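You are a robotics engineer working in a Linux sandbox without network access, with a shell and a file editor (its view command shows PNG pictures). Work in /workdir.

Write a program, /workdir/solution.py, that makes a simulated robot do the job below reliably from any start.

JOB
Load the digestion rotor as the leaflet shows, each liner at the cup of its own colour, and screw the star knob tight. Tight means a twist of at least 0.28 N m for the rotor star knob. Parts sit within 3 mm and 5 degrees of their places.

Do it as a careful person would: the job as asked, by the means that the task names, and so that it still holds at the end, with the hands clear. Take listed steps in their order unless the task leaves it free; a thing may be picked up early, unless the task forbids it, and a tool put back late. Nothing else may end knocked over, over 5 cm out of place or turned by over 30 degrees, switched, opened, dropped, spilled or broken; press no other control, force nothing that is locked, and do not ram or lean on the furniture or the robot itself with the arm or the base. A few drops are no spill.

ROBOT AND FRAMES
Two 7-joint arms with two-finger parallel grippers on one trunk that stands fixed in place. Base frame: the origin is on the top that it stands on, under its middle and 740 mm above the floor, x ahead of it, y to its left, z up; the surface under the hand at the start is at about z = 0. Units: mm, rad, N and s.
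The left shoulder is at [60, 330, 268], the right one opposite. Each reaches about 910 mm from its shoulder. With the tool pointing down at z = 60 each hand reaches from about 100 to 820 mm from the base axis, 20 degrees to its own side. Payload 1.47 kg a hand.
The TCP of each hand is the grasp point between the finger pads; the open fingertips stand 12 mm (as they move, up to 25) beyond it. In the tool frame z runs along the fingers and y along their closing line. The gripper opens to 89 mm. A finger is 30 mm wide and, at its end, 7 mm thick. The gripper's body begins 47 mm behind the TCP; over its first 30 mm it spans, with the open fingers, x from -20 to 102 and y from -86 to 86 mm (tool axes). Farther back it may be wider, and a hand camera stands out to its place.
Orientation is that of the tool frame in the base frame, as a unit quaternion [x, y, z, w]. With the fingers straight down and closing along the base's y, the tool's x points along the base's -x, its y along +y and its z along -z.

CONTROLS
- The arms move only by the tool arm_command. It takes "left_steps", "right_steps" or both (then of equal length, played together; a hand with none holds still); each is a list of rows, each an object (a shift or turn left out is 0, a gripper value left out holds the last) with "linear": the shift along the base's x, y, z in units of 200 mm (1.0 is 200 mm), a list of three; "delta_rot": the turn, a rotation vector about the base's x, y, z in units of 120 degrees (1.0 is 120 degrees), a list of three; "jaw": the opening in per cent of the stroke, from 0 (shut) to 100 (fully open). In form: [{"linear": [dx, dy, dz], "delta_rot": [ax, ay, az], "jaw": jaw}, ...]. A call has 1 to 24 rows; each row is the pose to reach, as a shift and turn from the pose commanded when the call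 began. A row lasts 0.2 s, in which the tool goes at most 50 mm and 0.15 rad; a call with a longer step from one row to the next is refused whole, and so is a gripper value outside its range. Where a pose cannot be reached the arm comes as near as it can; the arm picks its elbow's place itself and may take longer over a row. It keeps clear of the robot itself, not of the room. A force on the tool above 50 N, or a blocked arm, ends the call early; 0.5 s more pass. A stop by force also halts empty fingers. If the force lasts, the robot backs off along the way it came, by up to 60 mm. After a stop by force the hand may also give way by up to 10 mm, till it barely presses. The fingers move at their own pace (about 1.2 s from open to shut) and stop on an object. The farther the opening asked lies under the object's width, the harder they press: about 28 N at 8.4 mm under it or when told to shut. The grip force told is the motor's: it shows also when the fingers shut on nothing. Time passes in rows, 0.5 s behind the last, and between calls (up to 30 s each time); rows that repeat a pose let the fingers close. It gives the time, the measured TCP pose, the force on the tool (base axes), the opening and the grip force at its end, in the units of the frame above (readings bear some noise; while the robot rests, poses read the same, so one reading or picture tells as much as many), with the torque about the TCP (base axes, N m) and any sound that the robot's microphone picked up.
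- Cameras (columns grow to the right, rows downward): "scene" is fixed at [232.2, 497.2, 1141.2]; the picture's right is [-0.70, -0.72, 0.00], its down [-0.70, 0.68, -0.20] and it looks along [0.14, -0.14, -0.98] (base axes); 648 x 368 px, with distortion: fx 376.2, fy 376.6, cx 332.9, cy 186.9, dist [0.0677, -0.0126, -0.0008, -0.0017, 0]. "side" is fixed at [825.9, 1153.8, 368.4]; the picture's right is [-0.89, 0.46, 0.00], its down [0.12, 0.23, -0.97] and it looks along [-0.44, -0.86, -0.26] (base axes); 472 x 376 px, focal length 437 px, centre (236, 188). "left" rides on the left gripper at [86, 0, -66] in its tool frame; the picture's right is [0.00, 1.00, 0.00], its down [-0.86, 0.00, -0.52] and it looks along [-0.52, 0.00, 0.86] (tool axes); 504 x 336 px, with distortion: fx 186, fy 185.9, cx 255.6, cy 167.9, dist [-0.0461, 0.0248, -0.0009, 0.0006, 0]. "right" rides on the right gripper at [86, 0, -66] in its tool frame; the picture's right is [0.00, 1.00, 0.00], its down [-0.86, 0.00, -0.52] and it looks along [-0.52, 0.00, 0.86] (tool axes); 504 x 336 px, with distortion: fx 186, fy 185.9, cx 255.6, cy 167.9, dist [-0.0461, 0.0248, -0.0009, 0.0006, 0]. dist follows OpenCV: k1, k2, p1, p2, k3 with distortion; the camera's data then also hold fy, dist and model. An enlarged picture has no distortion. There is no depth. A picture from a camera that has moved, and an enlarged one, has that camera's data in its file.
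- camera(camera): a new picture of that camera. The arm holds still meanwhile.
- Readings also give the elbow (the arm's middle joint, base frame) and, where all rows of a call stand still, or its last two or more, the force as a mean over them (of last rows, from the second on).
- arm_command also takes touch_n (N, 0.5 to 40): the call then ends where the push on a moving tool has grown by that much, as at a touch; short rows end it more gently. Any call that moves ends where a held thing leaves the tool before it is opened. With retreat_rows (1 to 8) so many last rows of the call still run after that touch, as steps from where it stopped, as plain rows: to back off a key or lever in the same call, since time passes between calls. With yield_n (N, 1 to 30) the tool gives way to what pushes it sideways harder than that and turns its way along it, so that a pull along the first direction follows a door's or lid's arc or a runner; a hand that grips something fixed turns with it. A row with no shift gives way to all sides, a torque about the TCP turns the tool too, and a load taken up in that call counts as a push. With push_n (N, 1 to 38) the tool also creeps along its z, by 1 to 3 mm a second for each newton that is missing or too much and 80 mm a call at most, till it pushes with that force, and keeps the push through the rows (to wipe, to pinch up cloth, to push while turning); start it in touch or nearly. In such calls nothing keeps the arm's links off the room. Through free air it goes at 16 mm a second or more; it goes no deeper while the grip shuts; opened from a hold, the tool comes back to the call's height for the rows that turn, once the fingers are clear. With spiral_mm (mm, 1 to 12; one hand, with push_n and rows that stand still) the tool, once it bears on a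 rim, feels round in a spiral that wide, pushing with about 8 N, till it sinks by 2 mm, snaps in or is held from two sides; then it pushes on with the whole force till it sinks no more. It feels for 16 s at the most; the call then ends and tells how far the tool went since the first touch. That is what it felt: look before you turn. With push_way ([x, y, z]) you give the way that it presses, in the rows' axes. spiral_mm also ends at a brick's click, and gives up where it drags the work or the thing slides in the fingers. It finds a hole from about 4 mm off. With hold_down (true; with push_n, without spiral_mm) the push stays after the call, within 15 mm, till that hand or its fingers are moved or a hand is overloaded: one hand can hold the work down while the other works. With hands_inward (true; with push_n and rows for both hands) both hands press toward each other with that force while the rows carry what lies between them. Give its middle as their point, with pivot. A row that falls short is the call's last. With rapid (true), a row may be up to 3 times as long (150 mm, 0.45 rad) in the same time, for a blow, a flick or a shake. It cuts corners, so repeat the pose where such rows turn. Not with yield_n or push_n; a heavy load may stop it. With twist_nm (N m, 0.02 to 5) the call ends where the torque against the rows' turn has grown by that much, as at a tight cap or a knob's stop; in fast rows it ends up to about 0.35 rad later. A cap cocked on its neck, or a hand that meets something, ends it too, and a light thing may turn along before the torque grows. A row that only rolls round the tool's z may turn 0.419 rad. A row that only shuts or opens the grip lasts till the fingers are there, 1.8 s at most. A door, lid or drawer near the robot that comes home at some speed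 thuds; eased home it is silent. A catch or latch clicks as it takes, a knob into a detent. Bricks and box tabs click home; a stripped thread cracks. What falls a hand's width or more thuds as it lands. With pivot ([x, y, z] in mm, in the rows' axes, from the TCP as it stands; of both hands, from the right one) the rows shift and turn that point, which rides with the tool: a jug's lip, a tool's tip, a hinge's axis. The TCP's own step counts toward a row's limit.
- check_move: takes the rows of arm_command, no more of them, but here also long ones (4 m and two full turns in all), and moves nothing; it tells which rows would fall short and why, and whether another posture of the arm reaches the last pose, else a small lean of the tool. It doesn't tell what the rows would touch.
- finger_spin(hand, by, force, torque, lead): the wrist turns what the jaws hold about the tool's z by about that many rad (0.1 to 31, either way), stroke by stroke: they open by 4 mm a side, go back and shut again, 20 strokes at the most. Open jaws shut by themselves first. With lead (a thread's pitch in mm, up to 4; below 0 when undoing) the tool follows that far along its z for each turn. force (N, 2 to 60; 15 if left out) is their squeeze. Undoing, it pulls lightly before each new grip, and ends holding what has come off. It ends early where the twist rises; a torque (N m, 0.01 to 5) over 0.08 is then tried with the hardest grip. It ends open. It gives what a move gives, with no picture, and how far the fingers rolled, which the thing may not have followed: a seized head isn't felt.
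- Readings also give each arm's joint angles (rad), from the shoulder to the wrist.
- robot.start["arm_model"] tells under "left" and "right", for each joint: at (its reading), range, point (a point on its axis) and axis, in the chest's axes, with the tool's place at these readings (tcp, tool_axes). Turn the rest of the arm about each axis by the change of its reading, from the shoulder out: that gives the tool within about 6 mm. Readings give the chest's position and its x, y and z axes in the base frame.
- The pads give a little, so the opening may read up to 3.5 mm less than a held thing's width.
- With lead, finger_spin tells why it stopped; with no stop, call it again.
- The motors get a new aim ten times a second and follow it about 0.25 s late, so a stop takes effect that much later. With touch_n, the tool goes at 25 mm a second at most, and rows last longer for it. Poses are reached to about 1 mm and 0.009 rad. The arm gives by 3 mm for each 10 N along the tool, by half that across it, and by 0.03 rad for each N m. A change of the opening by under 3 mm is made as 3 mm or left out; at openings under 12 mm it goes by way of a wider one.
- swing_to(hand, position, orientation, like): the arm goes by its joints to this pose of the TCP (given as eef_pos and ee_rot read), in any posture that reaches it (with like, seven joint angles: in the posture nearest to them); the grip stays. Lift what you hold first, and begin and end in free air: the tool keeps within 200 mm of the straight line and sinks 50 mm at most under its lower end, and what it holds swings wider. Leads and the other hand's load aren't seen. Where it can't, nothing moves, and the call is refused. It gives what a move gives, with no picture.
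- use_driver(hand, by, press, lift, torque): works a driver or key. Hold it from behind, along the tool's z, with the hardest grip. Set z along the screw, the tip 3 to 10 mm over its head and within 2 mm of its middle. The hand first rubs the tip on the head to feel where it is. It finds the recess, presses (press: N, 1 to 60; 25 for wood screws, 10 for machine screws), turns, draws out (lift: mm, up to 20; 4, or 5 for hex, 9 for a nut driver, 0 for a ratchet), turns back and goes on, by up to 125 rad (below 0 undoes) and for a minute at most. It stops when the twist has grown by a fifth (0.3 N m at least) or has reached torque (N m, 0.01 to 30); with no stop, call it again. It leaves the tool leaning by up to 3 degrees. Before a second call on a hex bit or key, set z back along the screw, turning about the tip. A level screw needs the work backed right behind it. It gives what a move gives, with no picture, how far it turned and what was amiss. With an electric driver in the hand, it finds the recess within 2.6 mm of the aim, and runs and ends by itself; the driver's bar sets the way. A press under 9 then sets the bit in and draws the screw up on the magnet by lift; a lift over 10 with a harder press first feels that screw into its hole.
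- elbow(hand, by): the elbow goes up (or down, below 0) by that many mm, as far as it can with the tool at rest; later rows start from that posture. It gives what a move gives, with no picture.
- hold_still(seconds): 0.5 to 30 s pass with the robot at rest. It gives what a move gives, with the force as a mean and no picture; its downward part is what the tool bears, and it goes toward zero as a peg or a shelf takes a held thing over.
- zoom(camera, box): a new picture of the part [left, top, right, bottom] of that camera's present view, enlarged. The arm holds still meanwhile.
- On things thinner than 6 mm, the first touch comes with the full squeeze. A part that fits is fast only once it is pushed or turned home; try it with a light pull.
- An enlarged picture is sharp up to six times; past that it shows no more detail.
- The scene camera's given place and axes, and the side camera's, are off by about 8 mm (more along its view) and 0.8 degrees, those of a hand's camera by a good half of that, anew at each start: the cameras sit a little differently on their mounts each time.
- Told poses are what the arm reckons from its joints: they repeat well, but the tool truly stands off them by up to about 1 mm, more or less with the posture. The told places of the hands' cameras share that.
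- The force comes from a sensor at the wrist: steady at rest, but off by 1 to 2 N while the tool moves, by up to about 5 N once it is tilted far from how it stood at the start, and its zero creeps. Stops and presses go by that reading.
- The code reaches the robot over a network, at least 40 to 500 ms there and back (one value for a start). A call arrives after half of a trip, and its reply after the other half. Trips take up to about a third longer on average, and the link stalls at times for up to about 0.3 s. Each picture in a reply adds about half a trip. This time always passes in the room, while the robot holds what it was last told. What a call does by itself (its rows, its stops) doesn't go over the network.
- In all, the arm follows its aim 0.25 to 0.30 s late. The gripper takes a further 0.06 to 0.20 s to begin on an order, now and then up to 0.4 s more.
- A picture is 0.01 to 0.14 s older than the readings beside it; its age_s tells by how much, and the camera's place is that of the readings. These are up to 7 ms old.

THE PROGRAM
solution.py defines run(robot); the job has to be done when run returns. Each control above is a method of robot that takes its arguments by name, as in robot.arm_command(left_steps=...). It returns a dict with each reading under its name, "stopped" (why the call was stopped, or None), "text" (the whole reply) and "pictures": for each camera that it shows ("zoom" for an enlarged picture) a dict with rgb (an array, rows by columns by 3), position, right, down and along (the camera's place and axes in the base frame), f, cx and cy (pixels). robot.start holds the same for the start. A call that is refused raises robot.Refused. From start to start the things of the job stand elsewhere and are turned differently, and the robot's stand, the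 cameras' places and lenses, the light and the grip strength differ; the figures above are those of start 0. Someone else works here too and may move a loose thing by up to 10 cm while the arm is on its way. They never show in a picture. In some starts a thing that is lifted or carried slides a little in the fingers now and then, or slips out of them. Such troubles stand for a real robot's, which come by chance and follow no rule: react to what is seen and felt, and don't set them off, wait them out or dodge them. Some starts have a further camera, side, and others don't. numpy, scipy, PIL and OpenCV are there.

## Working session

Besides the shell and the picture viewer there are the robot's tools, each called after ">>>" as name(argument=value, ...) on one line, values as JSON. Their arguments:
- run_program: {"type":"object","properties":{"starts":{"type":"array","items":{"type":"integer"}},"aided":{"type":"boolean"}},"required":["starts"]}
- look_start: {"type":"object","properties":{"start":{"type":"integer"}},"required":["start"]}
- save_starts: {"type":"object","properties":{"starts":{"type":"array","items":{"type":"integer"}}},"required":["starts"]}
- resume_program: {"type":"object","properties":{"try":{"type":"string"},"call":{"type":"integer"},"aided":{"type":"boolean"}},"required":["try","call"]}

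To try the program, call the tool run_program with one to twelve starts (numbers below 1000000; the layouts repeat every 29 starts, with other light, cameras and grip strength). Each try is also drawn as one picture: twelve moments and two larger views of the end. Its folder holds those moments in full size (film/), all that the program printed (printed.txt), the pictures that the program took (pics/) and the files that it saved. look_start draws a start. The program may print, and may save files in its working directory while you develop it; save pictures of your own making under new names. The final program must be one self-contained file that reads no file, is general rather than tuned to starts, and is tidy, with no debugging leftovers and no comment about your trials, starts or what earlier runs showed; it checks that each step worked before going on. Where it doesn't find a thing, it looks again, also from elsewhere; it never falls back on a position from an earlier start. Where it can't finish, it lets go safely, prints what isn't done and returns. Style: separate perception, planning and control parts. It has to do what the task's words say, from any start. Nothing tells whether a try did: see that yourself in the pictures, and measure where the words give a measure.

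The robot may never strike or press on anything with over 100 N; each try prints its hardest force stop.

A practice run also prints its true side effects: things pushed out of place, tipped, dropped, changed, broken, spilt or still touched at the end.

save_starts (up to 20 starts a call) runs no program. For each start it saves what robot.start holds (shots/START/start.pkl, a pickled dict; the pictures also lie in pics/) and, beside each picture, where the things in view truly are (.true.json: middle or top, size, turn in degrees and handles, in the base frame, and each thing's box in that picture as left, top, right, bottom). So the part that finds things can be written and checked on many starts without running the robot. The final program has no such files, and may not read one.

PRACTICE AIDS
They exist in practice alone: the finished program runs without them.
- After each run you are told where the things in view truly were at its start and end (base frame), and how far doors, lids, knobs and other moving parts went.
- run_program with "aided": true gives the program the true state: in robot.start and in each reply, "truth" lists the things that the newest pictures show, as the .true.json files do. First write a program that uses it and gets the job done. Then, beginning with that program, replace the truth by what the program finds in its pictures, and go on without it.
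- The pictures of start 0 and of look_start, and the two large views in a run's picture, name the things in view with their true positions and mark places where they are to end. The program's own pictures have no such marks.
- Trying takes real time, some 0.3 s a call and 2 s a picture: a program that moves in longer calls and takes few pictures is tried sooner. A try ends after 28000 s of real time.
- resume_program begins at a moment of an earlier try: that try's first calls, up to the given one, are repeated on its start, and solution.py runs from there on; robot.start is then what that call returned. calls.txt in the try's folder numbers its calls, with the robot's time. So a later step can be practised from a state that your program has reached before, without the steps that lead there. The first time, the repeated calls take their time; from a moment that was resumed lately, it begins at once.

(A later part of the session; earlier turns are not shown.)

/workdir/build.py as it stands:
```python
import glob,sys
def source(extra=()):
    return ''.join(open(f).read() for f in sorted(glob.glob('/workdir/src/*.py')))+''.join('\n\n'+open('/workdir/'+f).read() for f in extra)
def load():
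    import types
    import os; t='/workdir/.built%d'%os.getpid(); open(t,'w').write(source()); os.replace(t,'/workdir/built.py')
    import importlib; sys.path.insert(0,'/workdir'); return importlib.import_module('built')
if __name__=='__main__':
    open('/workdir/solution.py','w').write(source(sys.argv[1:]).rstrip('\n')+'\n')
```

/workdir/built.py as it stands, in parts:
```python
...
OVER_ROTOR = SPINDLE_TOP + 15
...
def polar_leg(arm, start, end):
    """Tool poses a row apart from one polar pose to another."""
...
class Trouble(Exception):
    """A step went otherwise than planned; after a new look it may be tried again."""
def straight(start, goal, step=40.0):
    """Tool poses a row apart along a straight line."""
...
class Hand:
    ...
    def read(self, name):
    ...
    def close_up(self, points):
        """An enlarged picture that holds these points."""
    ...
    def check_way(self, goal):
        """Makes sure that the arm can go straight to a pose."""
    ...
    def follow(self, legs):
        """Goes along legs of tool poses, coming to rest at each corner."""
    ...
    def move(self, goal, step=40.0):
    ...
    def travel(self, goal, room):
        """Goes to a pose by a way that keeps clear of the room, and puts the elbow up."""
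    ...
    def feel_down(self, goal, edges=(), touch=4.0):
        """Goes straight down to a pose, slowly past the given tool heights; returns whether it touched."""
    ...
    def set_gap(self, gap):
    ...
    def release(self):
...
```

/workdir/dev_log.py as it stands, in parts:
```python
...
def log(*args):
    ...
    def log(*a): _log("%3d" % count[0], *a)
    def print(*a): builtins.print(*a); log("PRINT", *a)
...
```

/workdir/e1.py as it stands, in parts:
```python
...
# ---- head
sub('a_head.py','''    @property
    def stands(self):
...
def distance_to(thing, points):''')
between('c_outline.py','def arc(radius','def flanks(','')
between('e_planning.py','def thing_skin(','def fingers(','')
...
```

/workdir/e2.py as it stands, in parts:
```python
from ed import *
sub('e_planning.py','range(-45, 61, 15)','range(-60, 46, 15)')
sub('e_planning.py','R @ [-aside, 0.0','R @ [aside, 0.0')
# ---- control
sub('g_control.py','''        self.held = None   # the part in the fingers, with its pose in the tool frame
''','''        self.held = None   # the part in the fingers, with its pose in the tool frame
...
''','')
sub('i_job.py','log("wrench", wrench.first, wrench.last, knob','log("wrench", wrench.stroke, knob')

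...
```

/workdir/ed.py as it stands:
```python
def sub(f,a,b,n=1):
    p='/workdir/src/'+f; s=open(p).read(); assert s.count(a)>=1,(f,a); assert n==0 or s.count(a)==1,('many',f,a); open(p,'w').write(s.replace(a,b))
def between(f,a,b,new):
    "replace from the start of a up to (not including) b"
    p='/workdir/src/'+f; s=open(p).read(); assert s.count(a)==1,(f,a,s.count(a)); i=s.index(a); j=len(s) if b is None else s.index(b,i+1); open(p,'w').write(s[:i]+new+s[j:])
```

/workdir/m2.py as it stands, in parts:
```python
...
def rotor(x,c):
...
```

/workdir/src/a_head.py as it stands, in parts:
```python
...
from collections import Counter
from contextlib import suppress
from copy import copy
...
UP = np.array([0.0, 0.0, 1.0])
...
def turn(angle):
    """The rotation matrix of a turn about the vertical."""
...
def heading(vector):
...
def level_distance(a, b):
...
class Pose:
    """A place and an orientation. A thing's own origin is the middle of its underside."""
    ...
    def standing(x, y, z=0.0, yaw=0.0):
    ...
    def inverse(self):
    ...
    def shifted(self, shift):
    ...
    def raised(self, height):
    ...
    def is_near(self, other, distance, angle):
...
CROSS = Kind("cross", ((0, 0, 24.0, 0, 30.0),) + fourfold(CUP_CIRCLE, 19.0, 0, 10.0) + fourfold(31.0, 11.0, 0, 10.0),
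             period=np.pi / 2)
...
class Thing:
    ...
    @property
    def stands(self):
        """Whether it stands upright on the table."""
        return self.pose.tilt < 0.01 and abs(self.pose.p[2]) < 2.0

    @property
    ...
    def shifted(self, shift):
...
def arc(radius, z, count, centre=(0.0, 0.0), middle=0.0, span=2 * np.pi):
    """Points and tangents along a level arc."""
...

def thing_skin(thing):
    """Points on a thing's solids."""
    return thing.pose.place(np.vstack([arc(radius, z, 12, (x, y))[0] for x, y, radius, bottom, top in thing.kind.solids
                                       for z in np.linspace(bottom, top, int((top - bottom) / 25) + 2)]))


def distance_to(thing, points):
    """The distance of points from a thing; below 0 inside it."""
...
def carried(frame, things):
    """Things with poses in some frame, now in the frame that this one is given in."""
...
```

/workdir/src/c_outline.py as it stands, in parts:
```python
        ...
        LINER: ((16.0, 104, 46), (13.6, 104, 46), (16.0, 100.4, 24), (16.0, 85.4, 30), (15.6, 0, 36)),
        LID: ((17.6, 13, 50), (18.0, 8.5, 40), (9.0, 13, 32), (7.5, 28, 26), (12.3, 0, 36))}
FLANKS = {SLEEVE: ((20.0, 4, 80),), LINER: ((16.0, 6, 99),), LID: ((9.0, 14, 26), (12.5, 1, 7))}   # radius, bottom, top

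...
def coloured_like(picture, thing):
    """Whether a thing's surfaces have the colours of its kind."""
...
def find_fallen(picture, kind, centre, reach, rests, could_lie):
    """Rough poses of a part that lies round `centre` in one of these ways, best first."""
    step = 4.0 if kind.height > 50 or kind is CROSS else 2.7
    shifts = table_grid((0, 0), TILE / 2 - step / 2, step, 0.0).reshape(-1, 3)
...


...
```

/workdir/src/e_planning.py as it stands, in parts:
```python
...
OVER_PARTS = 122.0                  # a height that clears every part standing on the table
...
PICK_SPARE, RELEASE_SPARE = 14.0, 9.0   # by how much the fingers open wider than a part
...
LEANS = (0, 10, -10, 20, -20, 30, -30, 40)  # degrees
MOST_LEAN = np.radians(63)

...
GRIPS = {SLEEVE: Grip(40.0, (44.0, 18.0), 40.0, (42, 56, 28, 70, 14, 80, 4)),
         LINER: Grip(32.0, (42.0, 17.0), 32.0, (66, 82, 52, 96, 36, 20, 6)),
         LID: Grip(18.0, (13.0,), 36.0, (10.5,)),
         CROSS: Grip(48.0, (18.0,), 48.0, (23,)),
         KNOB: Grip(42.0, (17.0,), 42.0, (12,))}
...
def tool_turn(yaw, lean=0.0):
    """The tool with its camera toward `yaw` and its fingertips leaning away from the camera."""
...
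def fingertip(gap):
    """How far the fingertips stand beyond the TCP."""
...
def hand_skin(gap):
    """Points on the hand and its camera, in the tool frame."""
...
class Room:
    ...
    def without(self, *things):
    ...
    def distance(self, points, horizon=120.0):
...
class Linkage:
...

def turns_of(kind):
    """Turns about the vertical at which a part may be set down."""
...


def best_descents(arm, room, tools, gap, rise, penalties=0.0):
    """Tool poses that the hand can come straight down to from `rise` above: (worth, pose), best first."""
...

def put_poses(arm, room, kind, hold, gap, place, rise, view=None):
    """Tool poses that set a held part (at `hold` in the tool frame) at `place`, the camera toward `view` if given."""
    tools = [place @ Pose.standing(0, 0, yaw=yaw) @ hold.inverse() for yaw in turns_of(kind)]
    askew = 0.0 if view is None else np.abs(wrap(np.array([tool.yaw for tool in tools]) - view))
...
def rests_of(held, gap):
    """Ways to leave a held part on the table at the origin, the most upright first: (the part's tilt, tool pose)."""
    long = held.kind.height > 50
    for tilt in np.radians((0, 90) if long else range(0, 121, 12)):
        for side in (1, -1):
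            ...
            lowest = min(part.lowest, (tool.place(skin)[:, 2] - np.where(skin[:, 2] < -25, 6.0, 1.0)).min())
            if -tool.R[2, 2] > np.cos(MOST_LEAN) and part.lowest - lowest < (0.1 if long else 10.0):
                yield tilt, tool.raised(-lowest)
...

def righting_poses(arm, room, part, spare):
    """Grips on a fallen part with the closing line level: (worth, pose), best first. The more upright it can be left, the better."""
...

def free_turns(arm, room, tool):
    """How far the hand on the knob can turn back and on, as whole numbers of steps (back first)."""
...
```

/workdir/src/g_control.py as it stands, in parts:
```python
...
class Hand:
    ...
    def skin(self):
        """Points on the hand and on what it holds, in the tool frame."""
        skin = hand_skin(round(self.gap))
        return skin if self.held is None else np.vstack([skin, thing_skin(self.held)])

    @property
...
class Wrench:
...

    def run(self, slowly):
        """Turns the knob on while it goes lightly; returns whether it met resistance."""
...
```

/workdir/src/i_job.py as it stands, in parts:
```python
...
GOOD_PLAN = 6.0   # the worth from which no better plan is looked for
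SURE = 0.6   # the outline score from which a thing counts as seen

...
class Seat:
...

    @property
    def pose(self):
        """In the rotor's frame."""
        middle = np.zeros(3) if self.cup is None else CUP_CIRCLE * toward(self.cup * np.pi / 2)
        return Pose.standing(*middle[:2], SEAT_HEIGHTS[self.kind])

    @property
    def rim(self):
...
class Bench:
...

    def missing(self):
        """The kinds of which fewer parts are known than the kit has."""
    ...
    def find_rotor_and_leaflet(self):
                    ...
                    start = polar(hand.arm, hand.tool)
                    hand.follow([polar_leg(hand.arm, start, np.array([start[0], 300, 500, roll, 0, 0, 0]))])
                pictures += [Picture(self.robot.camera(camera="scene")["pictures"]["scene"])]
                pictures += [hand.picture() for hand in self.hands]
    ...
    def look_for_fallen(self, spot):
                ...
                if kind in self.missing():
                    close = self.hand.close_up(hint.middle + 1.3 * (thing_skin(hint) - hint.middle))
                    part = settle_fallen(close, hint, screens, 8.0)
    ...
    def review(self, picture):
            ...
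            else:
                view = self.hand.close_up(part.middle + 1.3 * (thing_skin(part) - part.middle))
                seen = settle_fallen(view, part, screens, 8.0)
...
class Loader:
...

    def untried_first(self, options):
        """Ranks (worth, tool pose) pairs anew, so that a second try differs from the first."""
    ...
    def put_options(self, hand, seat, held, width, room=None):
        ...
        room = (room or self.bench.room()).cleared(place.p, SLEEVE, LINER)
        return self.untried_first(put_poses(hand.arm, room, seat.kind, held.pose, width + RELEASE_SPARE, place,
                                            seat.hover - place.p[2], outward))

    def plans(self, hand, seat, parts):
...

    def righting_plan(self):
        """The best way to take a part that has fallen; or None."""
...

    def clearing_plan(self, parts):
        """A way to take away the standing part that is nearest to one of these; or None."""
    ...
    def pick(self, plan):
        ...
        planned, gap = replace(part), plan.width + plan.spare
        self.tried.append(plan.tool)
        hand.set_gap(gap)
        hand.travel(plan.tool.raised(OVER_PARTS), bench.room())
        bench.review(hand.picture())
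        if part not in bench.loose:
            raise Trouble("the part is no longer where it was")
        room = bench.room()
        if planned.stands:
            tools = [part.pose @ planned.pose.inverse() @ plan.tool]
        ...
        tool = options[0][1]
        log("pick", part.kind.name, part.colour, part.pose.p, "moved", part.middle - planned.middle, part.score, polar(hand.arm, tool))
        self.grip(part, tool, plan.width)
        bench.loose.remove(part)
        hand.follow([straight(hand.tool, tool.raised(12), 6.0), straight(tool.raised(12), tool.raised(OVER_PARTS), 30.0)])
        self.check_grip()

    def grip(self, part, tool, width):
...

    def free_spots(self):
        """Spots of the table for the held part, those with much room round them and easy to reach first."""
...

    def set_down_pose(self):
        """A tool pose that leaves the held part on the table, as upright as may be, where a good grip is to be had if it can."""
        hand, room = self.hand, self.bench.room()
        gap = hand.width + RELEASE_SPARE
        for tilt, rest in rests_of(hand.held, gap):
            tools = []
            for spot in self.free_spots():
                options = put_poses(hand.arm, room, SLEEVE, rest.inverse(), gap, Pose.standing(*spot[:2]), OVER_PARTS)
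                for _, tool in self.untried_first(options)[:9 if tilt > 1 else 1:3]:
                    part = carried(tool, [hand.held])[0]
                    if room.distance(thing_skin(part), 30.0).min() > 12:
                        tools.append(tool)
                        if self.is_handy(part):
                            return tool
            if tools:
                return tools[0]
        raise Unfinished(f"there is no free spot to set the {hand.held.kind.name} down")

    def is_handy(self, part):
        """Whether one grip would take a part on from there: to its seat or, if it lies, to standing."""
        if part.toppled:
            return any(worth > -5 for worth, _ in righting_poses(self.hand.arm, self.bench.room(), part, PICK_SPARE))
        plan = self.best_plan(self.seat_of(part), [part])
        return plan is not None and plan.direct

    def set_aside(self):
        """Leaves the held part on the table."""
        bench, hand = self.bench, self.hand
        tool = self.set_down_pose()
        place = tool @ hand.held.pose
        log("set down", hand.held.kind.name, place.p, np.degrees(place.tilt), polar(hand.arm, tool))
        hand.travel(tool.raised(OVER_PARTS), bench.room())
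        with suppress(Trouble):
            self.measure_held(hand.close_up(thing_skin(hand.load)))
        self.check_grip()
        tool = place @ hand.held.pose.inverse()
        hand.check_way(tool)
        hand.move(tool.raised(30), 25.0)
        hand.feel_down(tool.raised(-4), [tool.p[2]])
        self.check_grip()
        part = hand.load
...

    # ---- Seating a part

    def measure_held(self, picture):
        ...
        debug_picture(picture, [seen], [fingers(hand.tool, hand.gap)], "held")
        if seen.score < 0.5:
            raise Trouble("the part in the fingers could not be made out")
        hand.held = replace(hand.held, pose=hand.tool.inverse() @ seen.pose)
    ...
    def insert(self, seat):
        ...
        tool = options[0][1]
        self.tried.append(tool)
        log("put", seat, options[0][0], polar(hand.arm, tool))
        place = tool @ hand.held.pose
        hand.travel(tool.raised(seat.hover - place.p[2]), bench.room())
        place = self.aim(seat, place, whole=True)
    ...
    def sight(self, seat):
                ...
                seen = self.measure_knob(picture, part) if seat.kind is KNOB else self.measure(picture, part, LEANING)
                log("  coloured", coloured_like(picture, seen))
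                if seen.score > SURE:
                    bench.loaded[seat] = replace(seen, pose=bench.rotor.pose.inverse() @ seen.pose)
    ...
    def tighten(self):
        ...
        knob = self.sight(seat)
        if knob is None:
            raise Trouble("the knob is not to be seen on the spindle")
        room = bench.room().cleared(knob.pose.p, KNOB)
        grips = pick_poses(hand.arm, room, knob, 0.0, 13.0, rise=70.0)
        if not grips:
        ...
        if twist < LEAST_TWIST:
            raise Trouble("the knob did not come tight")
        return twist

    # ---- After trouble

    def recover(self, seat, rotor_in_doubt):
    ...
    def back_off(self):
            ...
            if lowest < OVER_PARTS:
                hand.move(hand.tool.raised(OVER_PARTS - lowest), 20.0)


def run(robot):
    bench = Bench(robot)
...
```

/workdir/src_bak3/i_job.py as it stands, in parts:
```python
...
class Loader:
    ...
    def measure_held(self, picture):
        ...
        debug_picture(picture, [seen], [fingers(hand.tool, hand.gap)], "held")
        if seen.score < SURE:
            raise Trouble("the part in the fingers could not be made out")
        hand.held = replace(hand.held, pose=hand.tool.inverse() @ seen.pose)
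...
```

```bash
cd /workdir && grep -E "^(6[3-9][0-9]|7[0-9][0-9]) +(held|pic|found|review|set down)" runs/021_start18/log.txt | cut -c1-120 | grep -A1 -E "held|review fallen lid \[(498|150|612)" | grep -v "^--"; grep -h -B3 "coloured False" runs/021*/log.txt | grep -E "measure|coloured"; grep -h -c "coloured True" runs/021*/log.txt; ls runs/021_start18/pics | sed -n 20,40p | tr '\n' ' '; cat sheet.py
```

```text
642 held 0.54 shift [-0.66  0.42 -0.07] turn [0.69 0.6  0.  ] gap 35.70
642    pic 132
666 review fallen lid [498.06 617.12  15.41] [ 0.26 -1.31  0.08] 125.09 0.55
666    pic 141
674 held 0.76 shift [2.62 0.59 1.13] turn [-0.61 -1.36  0.  ] gap 35.30
674    pic 142
697 review fallen lid [612.01 356.3   18.43] [ 2.92  6.45 -0.25] 52.61 0.82
697    pic 151
705 held 0.55 shift [ -0.8    0.16 -20.13] turn [-0.72 11.31 -0.08] gap 35.30
705    pic 152
739 held 0.58 shift [-0.44 -2.64  0.92] turn [-5.03  1.09  0.03] gap 35.70
739    pic 158
793 held 0.63 shift [ 4.86 -0.74  5.34] turn [ -1.48 -12.34  -0.05] gap 35.30
793    pic 172
436 measure liner 0.62 shift [ 4.87 -5.8  -0.31] top [ 4.69 -5.2  -0.31] tilt 0.35
436   coloured False
446 measure liner 0.47 shift [ 6.47 -4.35 -0.13] top [ 6.25 -4.26 -0.13] tilt 0.45
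446   coloured False
450 measure liner 0.61 shift [5.95 3.7  0.08] top [5.96 4.47 0.07] tilt 0.77
450   coloured False
460 measure liner 0.54 shift [ 5.8   0.31 -0.44] top [ 5.32 -0.04 -0.44] tilt 0.68
460   coloured False
464 measure liner 0.60 shift [-0.13 -0.77  0.06] top [ 0.11 -0.27  0.05] tilt 1.04
464   coloured False
466 measure liner 0.54 shift [-5.69 -5.34 -0.07] top [-5.75 -5.37 -0.07] tilt 0.75
466   coloured False
18
19
019_zoom.png 021_zoom.json 021_zoom.png 022_zoom.json 022_zoom.png 023_zoom.json 023_zoom.png 024_zoom.json 024_zoom.png 025_zoom.json 025_zoom.png 026_zoom.json 026_zoom.png 027_zoom.json 027_zoom.png 030_left.json 030_left.png 031_zoom.json 031_zoom.png 032_zoom.json 032_zoom.png import cv2,numpy as np,sys
def sheet(files,cols,out='/workdir/view/a.png',size=(504,336),gamma=1.0):
    ims=[]
    for f in files:
        im=cv2.imread(f) if isinstance(f,str) else f
        s=min(size[0]/im.shape[1],size[1]/im.shape[0])
        if abs(s-1)>0.02 or s<1: im=cv2.resize(im,None,fx=s,fy=s,interpolation=cv2.INTER_AREA)
        t=np.zeros((size[1],size[0],3),np.uint8); im=im[:size[1],:size[0]]; t[:im.shape[0],:im.shape[1]]=(255*(im/255.)**gamma).astype(np.uint8)
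        if isinstance(f,str): cv2.putText(t,f.split('/')[-1][:-4],(4,14),0,.5,(255,0,255))
        ims.append(t)
    while len(ims)%cols: ims.append(ims[0]*0)
    cv2.imwrite(out,np.vstack([np.hstack(ims[i:i+cols]) for i in range(0,len(ims),cols)]))
if __name__=='__main__': sheet(sys.argv[3:],int(sys.argv[2]),'/workdir/view/'+sys.argv[1]+'.png')
```

```bash
cd /workdir/runs/021_start18 && python3 ../../sheet.py a 3 d132* d141* d142* d151* d152* d158* d172* d008* pics/077_zoom.png 2>&1 | tail -1
```

```text
AttributeError: 'NoneType' object has no attribute 'shape'
```

View /workdir/view/a.png

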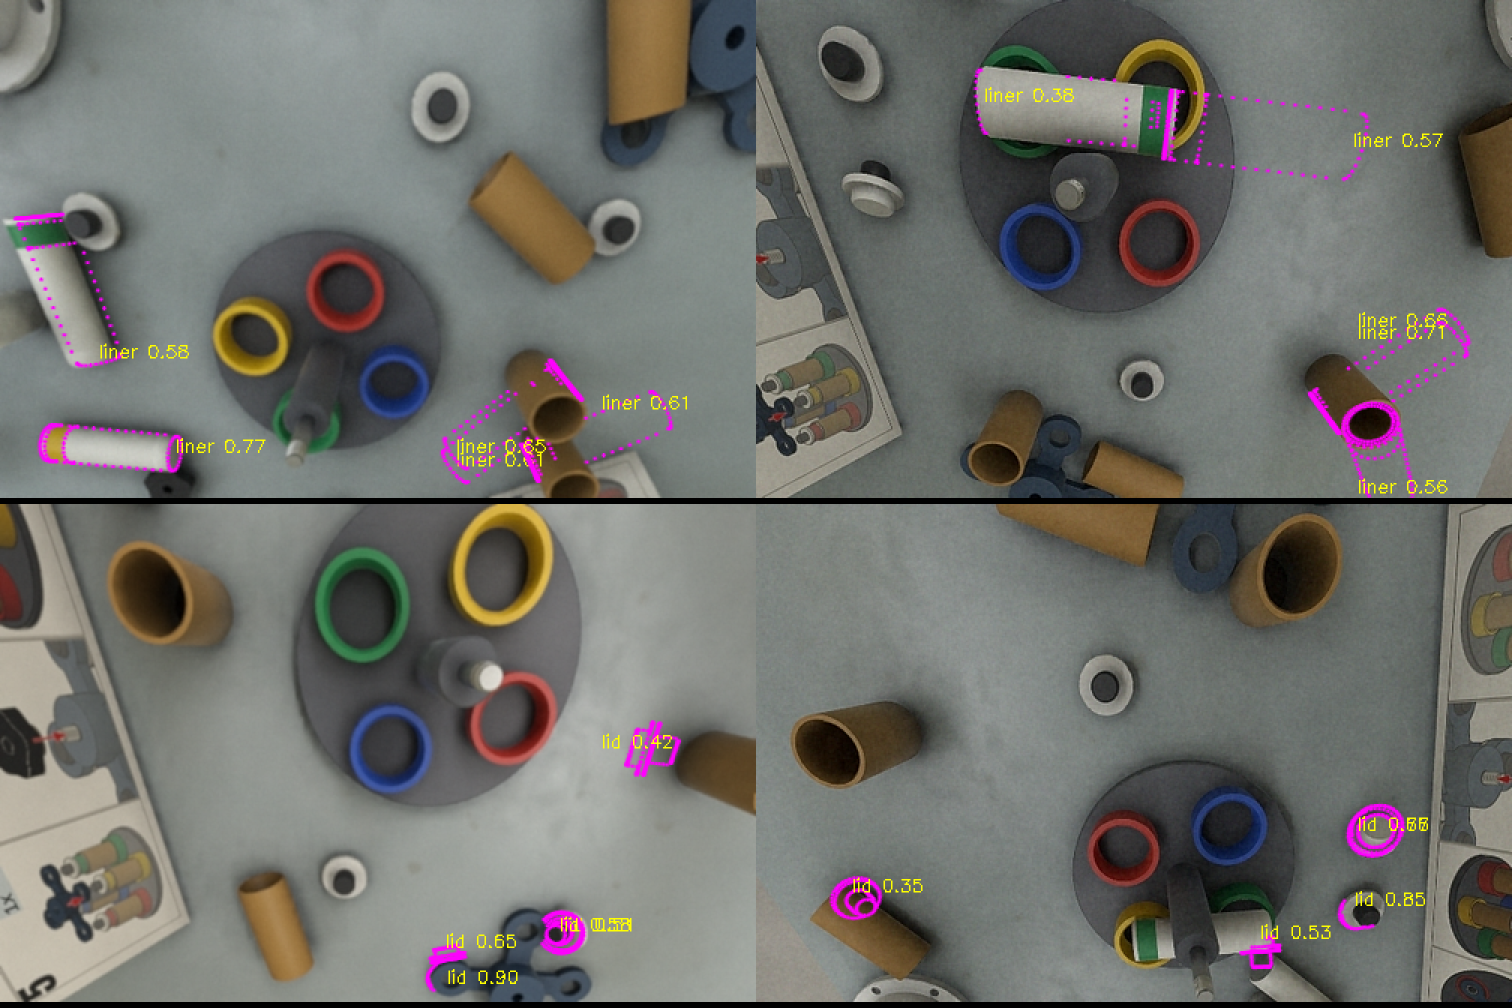

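```bash
cd /workdir/runs/021_start18 && ls | head -8 | tr '\n' ' '; python3 ../../sheet.py a 3 d132* d141* d142* d151* d152* d158* d172* d008* d009* 2>&1 | tail -1
```

```text
calls.txt d001_held.jpg d002_measure.jpg d003_held.jpg d004_measure.jpg d005_measure.jpg d006_search.jpg d007_fallen.jpg 
```

View /workdir/view/a.png

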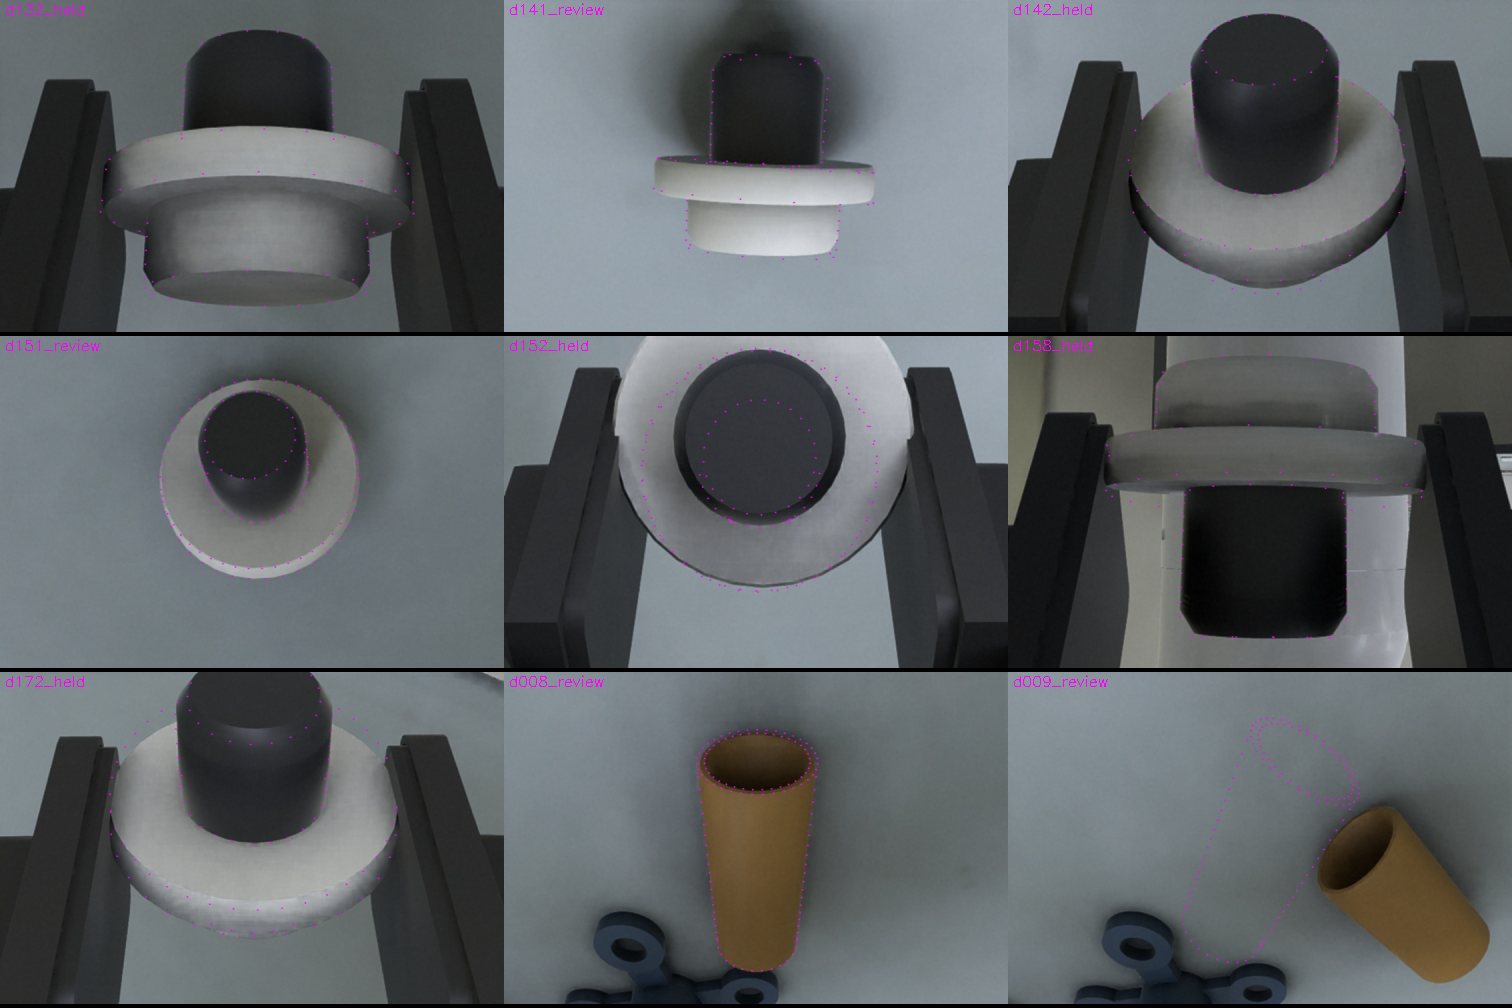

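```bash
cd /workdir && cat > e3.py <<'EOF'
from ed import *
sub('c_outline.py','(7.5, 28, 26), (12.3, 0, 36))}','(7.5, 28, 26), (11.3, 0, 36), (12.6, 8, 20))}')
sub('c_outline.py','LID: ((9.0, 14, 26), (12.5, 1, 7))}','LID: ((9.0, 14, 25), (12.6, 2.5, 7), (18.0, 9, 12))}')
sub('a_head.py','''    def stands(self):
        """Whether it stands upright on the table."""
        return self.pose.tilt < 0.01 and abs(self.pose.p[2]) < 2.0
''','''    def upright(self):
        return self.pose.tilt < 0.06

    @property
    def stands(self):
        """Whether it stands upright on the table."""
        return self.upright and abs(self.pose.p[2]) < 3.0
''')
sub('e_planning.py','MOST_LEAN = np.radians(63)','MOST_LEAN = np.radians(77)')
between('e_planning.py','def righting_poses','def free_turns','''def within_reach(arm, rest, spots):
    """Whether the arm can set a part down in this way at some of the spots."""
    turns = np.array([turn(yaw) for yaw in np.arange(18) * np.pi / 9])
    p = np.array(spots)[:, None] + turns @ rest.p
    R = np.broadcast_to(turns @ rest.R, p.shape + (3,))
    return (np.minimum(arm.posture(p, R)[1], arm.posture(p + OVER_PARTS * UP, R)[1]) > 5).sum() > 6


def body_grips(part):
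    """Tool poses that grip a fallen part across its body with the closing line level, each with a penalty."""
    grip, axis = GRIPS[part.kind], part.pose.R[:, 2]
    yaws = heading(axis) + np.array([0, np.pi]) if np.sin(part.pose.tilt) > 0.1 else np.arange(12) * np.pi / 6
    for yaw, lean, station, bite in itertools.product(yaws, np.radians(range(-60, 46, 15)), grip.stations, (13.5, 7.5)):
        contact, R = part.pose.place(station * UP), tool_turn(yaw, lean)
        drop = min(bite, contact[2] - 2.5)   # of the pads' lowest corner under the contact
        aside = (16 - 0.75 * drop) * np.clip(lean / 0.8, -1, 1)
        behind = (drop - (16 - abs(aside)) * np.sin(abs(lean))) / np.cos(lean)
        tool = Pose(contact - R @ [aside, 0.0, fingertip(grip.girth) - behind], R)
        yield tool, 4 * lean ** 2 + grip.stations.index(station) + 3 * (bite < 10)


def righting_poses(arm, room, part, spare, spots):
    """Grips on a fallen part as (worth, pose), best first. The more upright it can be left at the spots, the better."""
    girth, ranked = GRIPS[part.kind].girth, []
    tools, penalties = zip(*body_grips(part))
    for worth, tool in best_descents(arm, room.without(part), tools, girth + spare, OVER_PARTS, penalties):
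        if distance_to(part, tool.place(hand_skin(girth + 6))).min() > 1.5:
            rests = (rest for rest in rests_of(held_by(tool, part), girth + RELEASE_SPARE) if within_reach(arm, rest[1], spots))
            ranked += [(worth - 25 * tilt - 6 * (1 + rest.R[2, 2]), tool) for tilt, rest in itertools.islice(rests, 1)]
    return sorted(ranked, key=lambda item: -item[0])


''')
sub('e_planning.py','def put_poses(arm, room, kind, hold, gap, place, rise, view=None):','def put_poses(arm, room, hold, gap, place, turns, rise, view=None):')
sub('e_planning.py','for yaw in turns_of(kind)]','for yaw in turns]')
between('e_planning.py','def turns_of(','def best_descents','')
sub('e_planning.py','MOST_LEAN = ','ANY_TURN, QUARTER_TURNS = np.arange(36) * np.pi / 18, np.arange(4) * np.pi / 2\nMOST_LEAN = ')
sub('e_planning.py','for yaw in np.arange(18) * np.pi / 9]','for yaw in ANY_TURN[::2]]')
sub('i_job.py','''        return self.untried_first(put_poses(hand.arm, room, seat.kind, held.pose, width + RELEASE_SPARE, place,
                                            seat.hover - place.p[2], outward))
''','''        turns = QUARTER_TURNS if seat.kind is CROSS else ANY_TURN
        return self.untried_first(put_poses(hand.arm, room, held.pose, width + RELEASE_SPARE, place, turns,
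                                            seat.hover - place.p[2], outward))
''')
between('i_job.py','    def righting_plan(','    def clearing_plan','''    def righting_options(self, hand, part, spare=PICK_SPARE):
        room = self.bench.room_for(hand)
        return self.untried_first(righting_poses(hand.arm, room, part, spare, self.bench.free_spots(hand.arm, room)))

    def righting_plan(self):
        """The best way to take a part that has fallen, or has landed on something; or None."""
        fallen, plans = [part for part in self.bench.loose if not part.stands], []
        for part in fallen:
            if part.upright and (plan := self.best_plan(self.seat_of(part), [part])):
                return replace(plan, direct=False)
        for hand, spare, part in itertools.product(self.bench.hands, (PICK_SPARE, 7.0), fallen):
            if not part.upright and not any(plan.worth > HANDY for plan in plans):
                cost = 6 * self.bench.hands.index(hand) + 0.5 * (PICK_SPARE - spare)
                plans += [Plan(worth - cost, hand, part, tool, GRIPS[part.kind].girth, spare)
                          for worth, tool in self.righting_options(hand, part, spare)[:1]]
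        return max(plans, key=lambda plan: plan.worth, default=None)

''')
sub('i_job.py','SURE = 0.6 ','HANDY = -10.0     # the worth from which a grip on a fallen part is likely to stand it up\nSURE = 0.6 ')
between('i_job.py','''        room = bench.room()
        if planned.stands:''','''        log("pick"''','''        if planned.upright and part.upright:
            tools = [plan.tool.shifted(part.pose.p - planned.pose.p) if not part.kind.period else part.pose @ planned.pose.inverse() @ plan.tool]
            options = best_descents(hand.arm, bench.room().without(part), tools, gap, OVER_PARTS)
        else:
            options = [] if planned.upright else self.righting_options(hand, part, plan.spare)
        if not options:
            raise Trouble("the way down to the part is not free")
        tool = max(options, key=lambda option: option[0] + 4 * option[1].is_near(plan.tool, 15.0, 0.15))[1]
        self.tried.append(tool)
        if not tool.is_near(plan.tool, 15.0, 0.15):
            hand.travel(tool.raised(OVER_PARTS), bench.room())
''')
sub('i_job.py','''        self.tried.append(plan.tool)
        hand.set_gap(gap)
        hand.travel(plan.tool.raised(OVER_PARTS), bench.room())
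''','''        hand.set_gap(gap)
        with self.trying(plan.tool):
            hand.travel(plan.tool.raised(OVER_PARTS), bench.room())
''')
sub('i_job.py','''        self.tried.append(tool)
        if not tool.is_near(plan.tool, 15.0, 0.15):
            hand.travel(tool.raised(OVER_PARTS), bench.room())
''','')
sub('i_job.py','''        self.grip(part, tool, plan.width)
        bench.loose.remove(part)
        hand.follow([straight(hand.tool, tool.raised(12), 6.0), straight(tool.raised(12), tool.raised(OVER_PARTS), 30.0)])
        self.check_grip()
''','''        with self.trying(tool):
            if not tool.is_near(plan.tool, 15.0, 0.15):
                hand.travel(tool.raised(OVER_PARTS), bench.room())
            self.grip(part, tool, plan.width)
            bench.loose.remove(part)
            hand.follow([straight(hand.tool, tool.raised(12), 6.0), straight(tool.raised(12), tool.raised(OVER_PARTS), 30.0)])
        self.check_grip()
''')
sub('i_job.py','''    def untried_first(self''','''    @contextmanager
    def trying(self, tool):
        """Notes a tool pose that leads to trouble."""
        try:
            yield
        except Trouble:
            self.tried.append(tool)
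            raise

    def untried_first(self''')
sub('a_head.py','from contextlib import suppress','from contextlib import contextmanager, suppress')
between('i_job.py','    def free_spots(self)','    # ---- Seating a part','''    def set_down_pose(self):
        """A tool pose that leaves the held part on the table, as upright as may be, where a good grip is to be had if it can."""
        hand, room = self.hand, self.bench.room()
        gap, spots = hand.width + RELEASE_SPARE, self.bench.free_spots(hand.arm, room)
        for tilt, rest in rests_of(hand.held, gap):
            lying, tools = tilt > 1.3, []
            for spot in spots:
                options = put_poses(hand.arm, room, rest.inverse(), gap, Pose.standing(*spot), ANY_TURN[::4 if lying else 1], OVER_PARTS)
                for _, tool in self.untried_first(options)[:6 if lying else 1]:
                    part = carried(tool, [hand.held])[0]
                    if room.distance(thing_skin(part), 30.0).min() > 12:
                        tools.append(tool)
                        if self.is_handy(part):
                            return tool
            if tools:
                return tools[0]
        raise Unfinished(f"there is no free spot to set the {hand.held.kind.name} down")

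    def is_handy(self, part):
        """Whether one grip would take a part on from there: to its seat or, if it lies, to standing."""
        if part.upright:
            plan = self.best_plan(self.seat_of(part), [part.shifted(-part.lowest * UP)])
            return plan is not None and plan.direct
        return not part.kind.long or any(worth > HANDY for worth, _ in self.righting_options(self.hand, part))

    def glance_at_held(self):
        """Brings the held part's pose up to date if it can be made out."""
        hand = self.hand
        with suppress(Trouble):
            self.measure_held(hand.close_up(thing_skin(hand.load, 1.5)))
        self.check_grip()

    def set_aside(self):
        """Leaves the held part on the table."""
        bench, hand = self.bench, self.hand
        self.glance_at_held()
        planned = self.set_down_pose()
        place = planned @ hand.held.pose
        log("set down", hand.held.kind.name, place.p, np.degrees(place.tilt), polar(hand.arm, planned))
        with self.trying(planned):
            hand.travel(planned.raised(OVER_PARTS), bench.room())
            self.glance_at_held()
            tool = place @ hand.held.pose.inverse()
            if not tool.is_near(planned, 8.0, 0.06):
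                raise Trouble("the part has slid in the fingers")
            hand.check_way(tool)
            hand.move(tool.raised(30), 25.0)
            hand.feel_down(tool.raised(-15), [tool.p[2]])
        self.check_grip()
        part = hand.load
        log("  down", hand.tool.p - tool.p, hand.read("contact_force"), hand.read("joint angles"))
        hand.release()
        if part.upright:
            bench.loose.append(replace(part, pose=Pose.standing(*part.pose.p[:2], yaw=part.pose.yaw)))
        else:
            bench.lost.append(part)
        hand.move(tool.raised(OVER_PARTS), 30.0)
        bench.search(far=False)

''')
sub('i_job.py','''    def missing(self):''','''    def free_spots(self, arm, room):
        """Spots of the table to leave a part at, those with much room round them and easy to reach first."""
        spots = np.array([(a + b) / 2 for a, b in itertools.combinations_with_replacement(self.table, 2)]) * [1, 1, 0]
        worth = np.minimum(room.distance(spots + 10 * UP), 90)
        worth -= 0.2 * np.maximum(np.abs(level_distance(spots, arm.shoulder) - 430) - 110, 0) + 0.03 * level_distance(spots, self.rotor.pose.p)
        chosen = []
        for spot in spots[np.argsort(-worth)]:
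            if len(chosen) < 15 and all(level_distance(spot, other) > 50 for other in chosen):
                chosen.append(spot)
        return chosen

    def missing(self):''')
sub('a_head.py','''def thing_skin(thing):
    """Points on a thing's solids."""
    return thing.pose.place(np.vstack([arc(radius, z, 12, (x, y))[0] for x, y, radius, bottom, top in thing.kind.solids
                                       for z in np.linspace(bottom, top, int((top - bottom) / 25) + 2)]))
''','''def thing_skin(thing, scale=1.0):
    """Points on a thing's solids, or on a larger copy of it."""
    points = np.vstack([arc(radius, z, 12, (x, y))[0] for x, y, radius, bottom, top in thing.kind.solids
                        for z in np.linspace(bottom, top, int((top - bottom) / 25) + 2)])
    return thing.middle + scale * (thing.pose.place(points) - thing.middle)
''')
sub('a_head.py','''    @property
    def radius(self):''','''    @property
    def long(self):
        """Whether it is a tube, which topples more easily than it rights itself."""
        return self.height > 2 * self.radius

    @property
    def radius(self):''')
sub('e_planning.py','''    long = held.kind.height > 50
    for tilt in np.radians((0, 90) if long else range(0, 121, 12)):''','''    for tilt in np.radians((0, 90) if held.kind.long else range(0, 121, 12)):''')
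sub('e_planning.py','(0.1 if long else 10.0)','(0.1 if held.kind.long else 8.0)')
sub('c_outline.py','kind.height > 50 or','kind.long or')
sub('i_job.py','hint.middle + 1.3 * (thing_skin(hint) - hint.middle)','thing_skin(hint, 1.3)')
sub('i_job.py','part.middle + 1.3 * (thing_skin(part) - part.middle)','thing_skin(part, 1.3)')
sub('i_job.py','''                log("  coloured", coloured_like(picture, seen))
                if seen.score > SURE:''','''                log("  coloured", coloured_like(picture, seen))
                if seen.score > 0.75 or seen.score > 0.5 and coloured_like(picture, seen):''')
sub('i_job.py','''        if seen.score < 0.5:
            raise Trouble("the part in the fingers''','''        if seen.score < SURE:
            raise Trouble("the part in the fingers''')
EOF
python3 e3.py && python3 -c "import build;build.load()" && grep -h "held " runs/019*/log.txt runs/01[5-7]*/log.txt | awk '$2=="held"{print $3}' | sort | head -12 | tr '\n' ' '; python3 t_right.py 11 liner 90 & python3 t_right.py 11 sleeve 90 > o2; wait; cat o2
```

```text
0.61 0.65 0.66 0.68 0.70 0.70 0.70 0.71 0.73 0.73 0.73 0.73 r 475 az -55 gap 16 left worth 0 spare 14 lean 45 -> -45 tilt 0 z 0  0.5s 0.2s
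r 163 az -85 gap 24 right worth -11 spare 14 lean -15 -> 75 tilt 0 z -0  0.9s 0.8s
r 525 az -14 gap 51 left worth -23 spare 14 lean -0 -> -0 tilt 90 z -0  0.7s 1.0s
r 336 az 82 gap 14 left worth -15 spare 14 lean -15 -> 75 tilt 0 z -0  1.6s 0.4s
r 110 az 33 gap 33 left worth 1 spare 14 lean 45 -> -45 tilt 0 z 0  0.2s 0.2s
r 478 az -133 gap 1 left worth -36 spare 14 lean 15 -> 15 tilt 90 z -0  1.2s 1.3s
r 189 az -66 gap 30 left worth 0 spare 14 lean 45 -> -45 tilt 0 z 0  0.3s 1.0s
r 425 az -77 gap 4 NONE
r 471 az -71 gap 11 left worth 4 spare 14 lean -15 -> 75 tilt 0 z 0  0.6s 0.4s
r 483 az 67 gap 11 left worth -2 spare 14 lean -15 -> 75 tilt 0 z -0  0.6s 0.4s
r 495 az 162 gap 4 right worth -9 spare 14 lean 30 -> 30 tilt 90 z 0  0.8s 0.7s
r 239 az -99 gap 25 left worth 5 spare 14 lean -15 -> 75 tilt 0 z -0  0.7s 0.4s
r 475 az -55 gap 15 left worth 1 spare 14 lean 45 -> -45 tilt 0 z -0  0.4s 0.4s
r 163 az -85 gap 24 left worth -2 spare 14 lean 45 -> -45 tilt 0 z -0  0.2s 0.4s
r 327 az -29 gap 8 left worth -39 spare 14 lean 30 -> 30 tilt 90 z 0  1.1s 0.6s
r 525 az -14 gap 50 left worth -23 spare 14 lean -0 -> -0 tilt 90 z 0  0.7s 1.3s
r 336 az 82 gap 13 left worth -6 spare 14 lean -30 -> 60 tilt 0 z 0  0.7s 0.7s
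r 110 az 33 gap 30 left worth 2 spare 14 lean 45 -> -45 tilt 0 z -0  0.2s 0.4s
r 478 az -133 gap 2 left worth -1 spare 14 lean 45 -> -45 tilt 0 z -0  0.4s 0.4s
r 189 az -66 gap 30 left worth 1 spare 14 lean 45 -> -45 tilt 0 z -0 !NOWAY 0.3s 1.9s
r 425 az -77 gap 4 left worth -9 spare 14 lean 45 -> -45 tilt 0 z -0  0.5s 0.4s
r 149 az -145 gap 2 left worth -14 spare 14 lean 45 -> -45 tilt 0 z 0  0.7s 0.4s
r 471 az -71 gap 8 left worth 1 spare 14 lean 45 -> -45 tilt 0 z -0  0.6s 0.4s
r 483 az 67 gap 34 left worth 6 spare 14 lean -30 -> 60 tilt 0 z 0  0.7s 0.6s
```

```bash
cd /workdir && cat > e4.py <<'EOF'
from ed import *
sub('i_job.py','''        if seen.score < SURE:
            raise Trouble("the part in the fingers''','''        if seen.score < (0.5 if seen.pose.is_near(hand.load.pose, 4.0, 0.1) else SURE):
            raise Trouble("the part in the fingers''')
sub('g_control.py','''        """Points on the hand and on what it holds, in the tool frame."""
        skin = hand_skin(round(self.gap))
        return skin if self.held is None else np.vstack([skin, thing_skin(self.held)])
''','''        """Points on the hand and on what it holds, which may slide down a little, in the tool frame."""
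        skin = hand_skin(round(self.gap))
        return skin if self.held is None else np.vstack([skin, thing_skin(self.held), thing_skin(self.held) + [0, 0, 15]])
''')
sub('i_job.py','''                    hand.follow([polar_leg(hand.arm, start, np.array([start[0], 300, 500, roll, 0, 0, 0]))])
''','''                    with suppress(Trouble):
                        hand.follow([polar_leg(hand.arm, start, np.array([start[0], 300, 500, roll, 0, 0, 0]))])
''')
sub('i_job.py','''        if knob is None:
            raise Trouble("the knob is not to be seen on the spindle")
''','''        if knob is None:
            self.checked.discard(seat)
            raise Trouble("the knob is not to be seen on the spindle")
''')
sub('i_job.py','''            raise Trouble("the knob did not come tight")
        return twist
''','''            raise Trouble("the knob did not come tight")
        if self.sight(seat) is None or abs(bench.loaded[seat].pose.p[2] - seat.pose.p[2]) > 2.4:
            raise Trouble("the knob is tight but not down on the cross")
        return twist
''')
between('i_job.py','def run(',None,'''    # ---- The end

    def outstanding(self):
        """The steps that are not done."""
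        if self.bench.rotor is None:
            return ["everything"]
        return [str(seat) for seat in self.seats() if seat not in self.checked] + ["tightening the knob"]

    def stand_back(self):
        """Sets down what is still held, and takes the hand well clear of the things."""
        hand = self.hand
        for _ in range(3):
            if hand.held and hand.grips:
                with suppress(Trouble, Unfinished):
                    self.back_off()
                    self.set_aside()
        with suppress(Trouble):
            if hand.held and hand.grips:
                hand.feel_down(hand.tool.raised(-hand.load.lowest - 5))
                hand.release()
            hand.held = None
            self.back_off()
            hand.move(hand.tool.raised(max(OVER_ROTOR + 120 - hand.tool.p[2], 0)))


def run(robot):
    loader = Loader(Bench(robot))
    try:
        loader.bench.survey()
        log("parts", [(part.kind.name, part.colour, part.pose.p.round()[:2].tolist()) for part in loader.bench.loose], loader.bench.missing())
        loader.work()
        print(f"The rotor is loaded and the knob tightened to {loader.twist:.2f} N m.")
    except (Trouble, Unfinished) as reason:
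        print(f"Stopped because {reason}. Not done: {', '.join(loader.outstanding())}.")
    loader.stand_back()
''')
sub('i_job.py','''(OVER_PARTS - lowest), 20.0)


    # ---- The end''','''(OVER_PARTS - lowest), 20.0)

    # ---- The end''')
EOF
python3 e4.py && python3 build.py dev_log.py dev_drop.py && python3 -c "import build;build.load()" && python3 t_seq.py 0
```

```text
0 [('l', [2.4, 450.0, 500.0]), ('r', [0.3, 190.0, 550.0])] ['lid:12 l20 z44', '[4, -3]'] 10s
```

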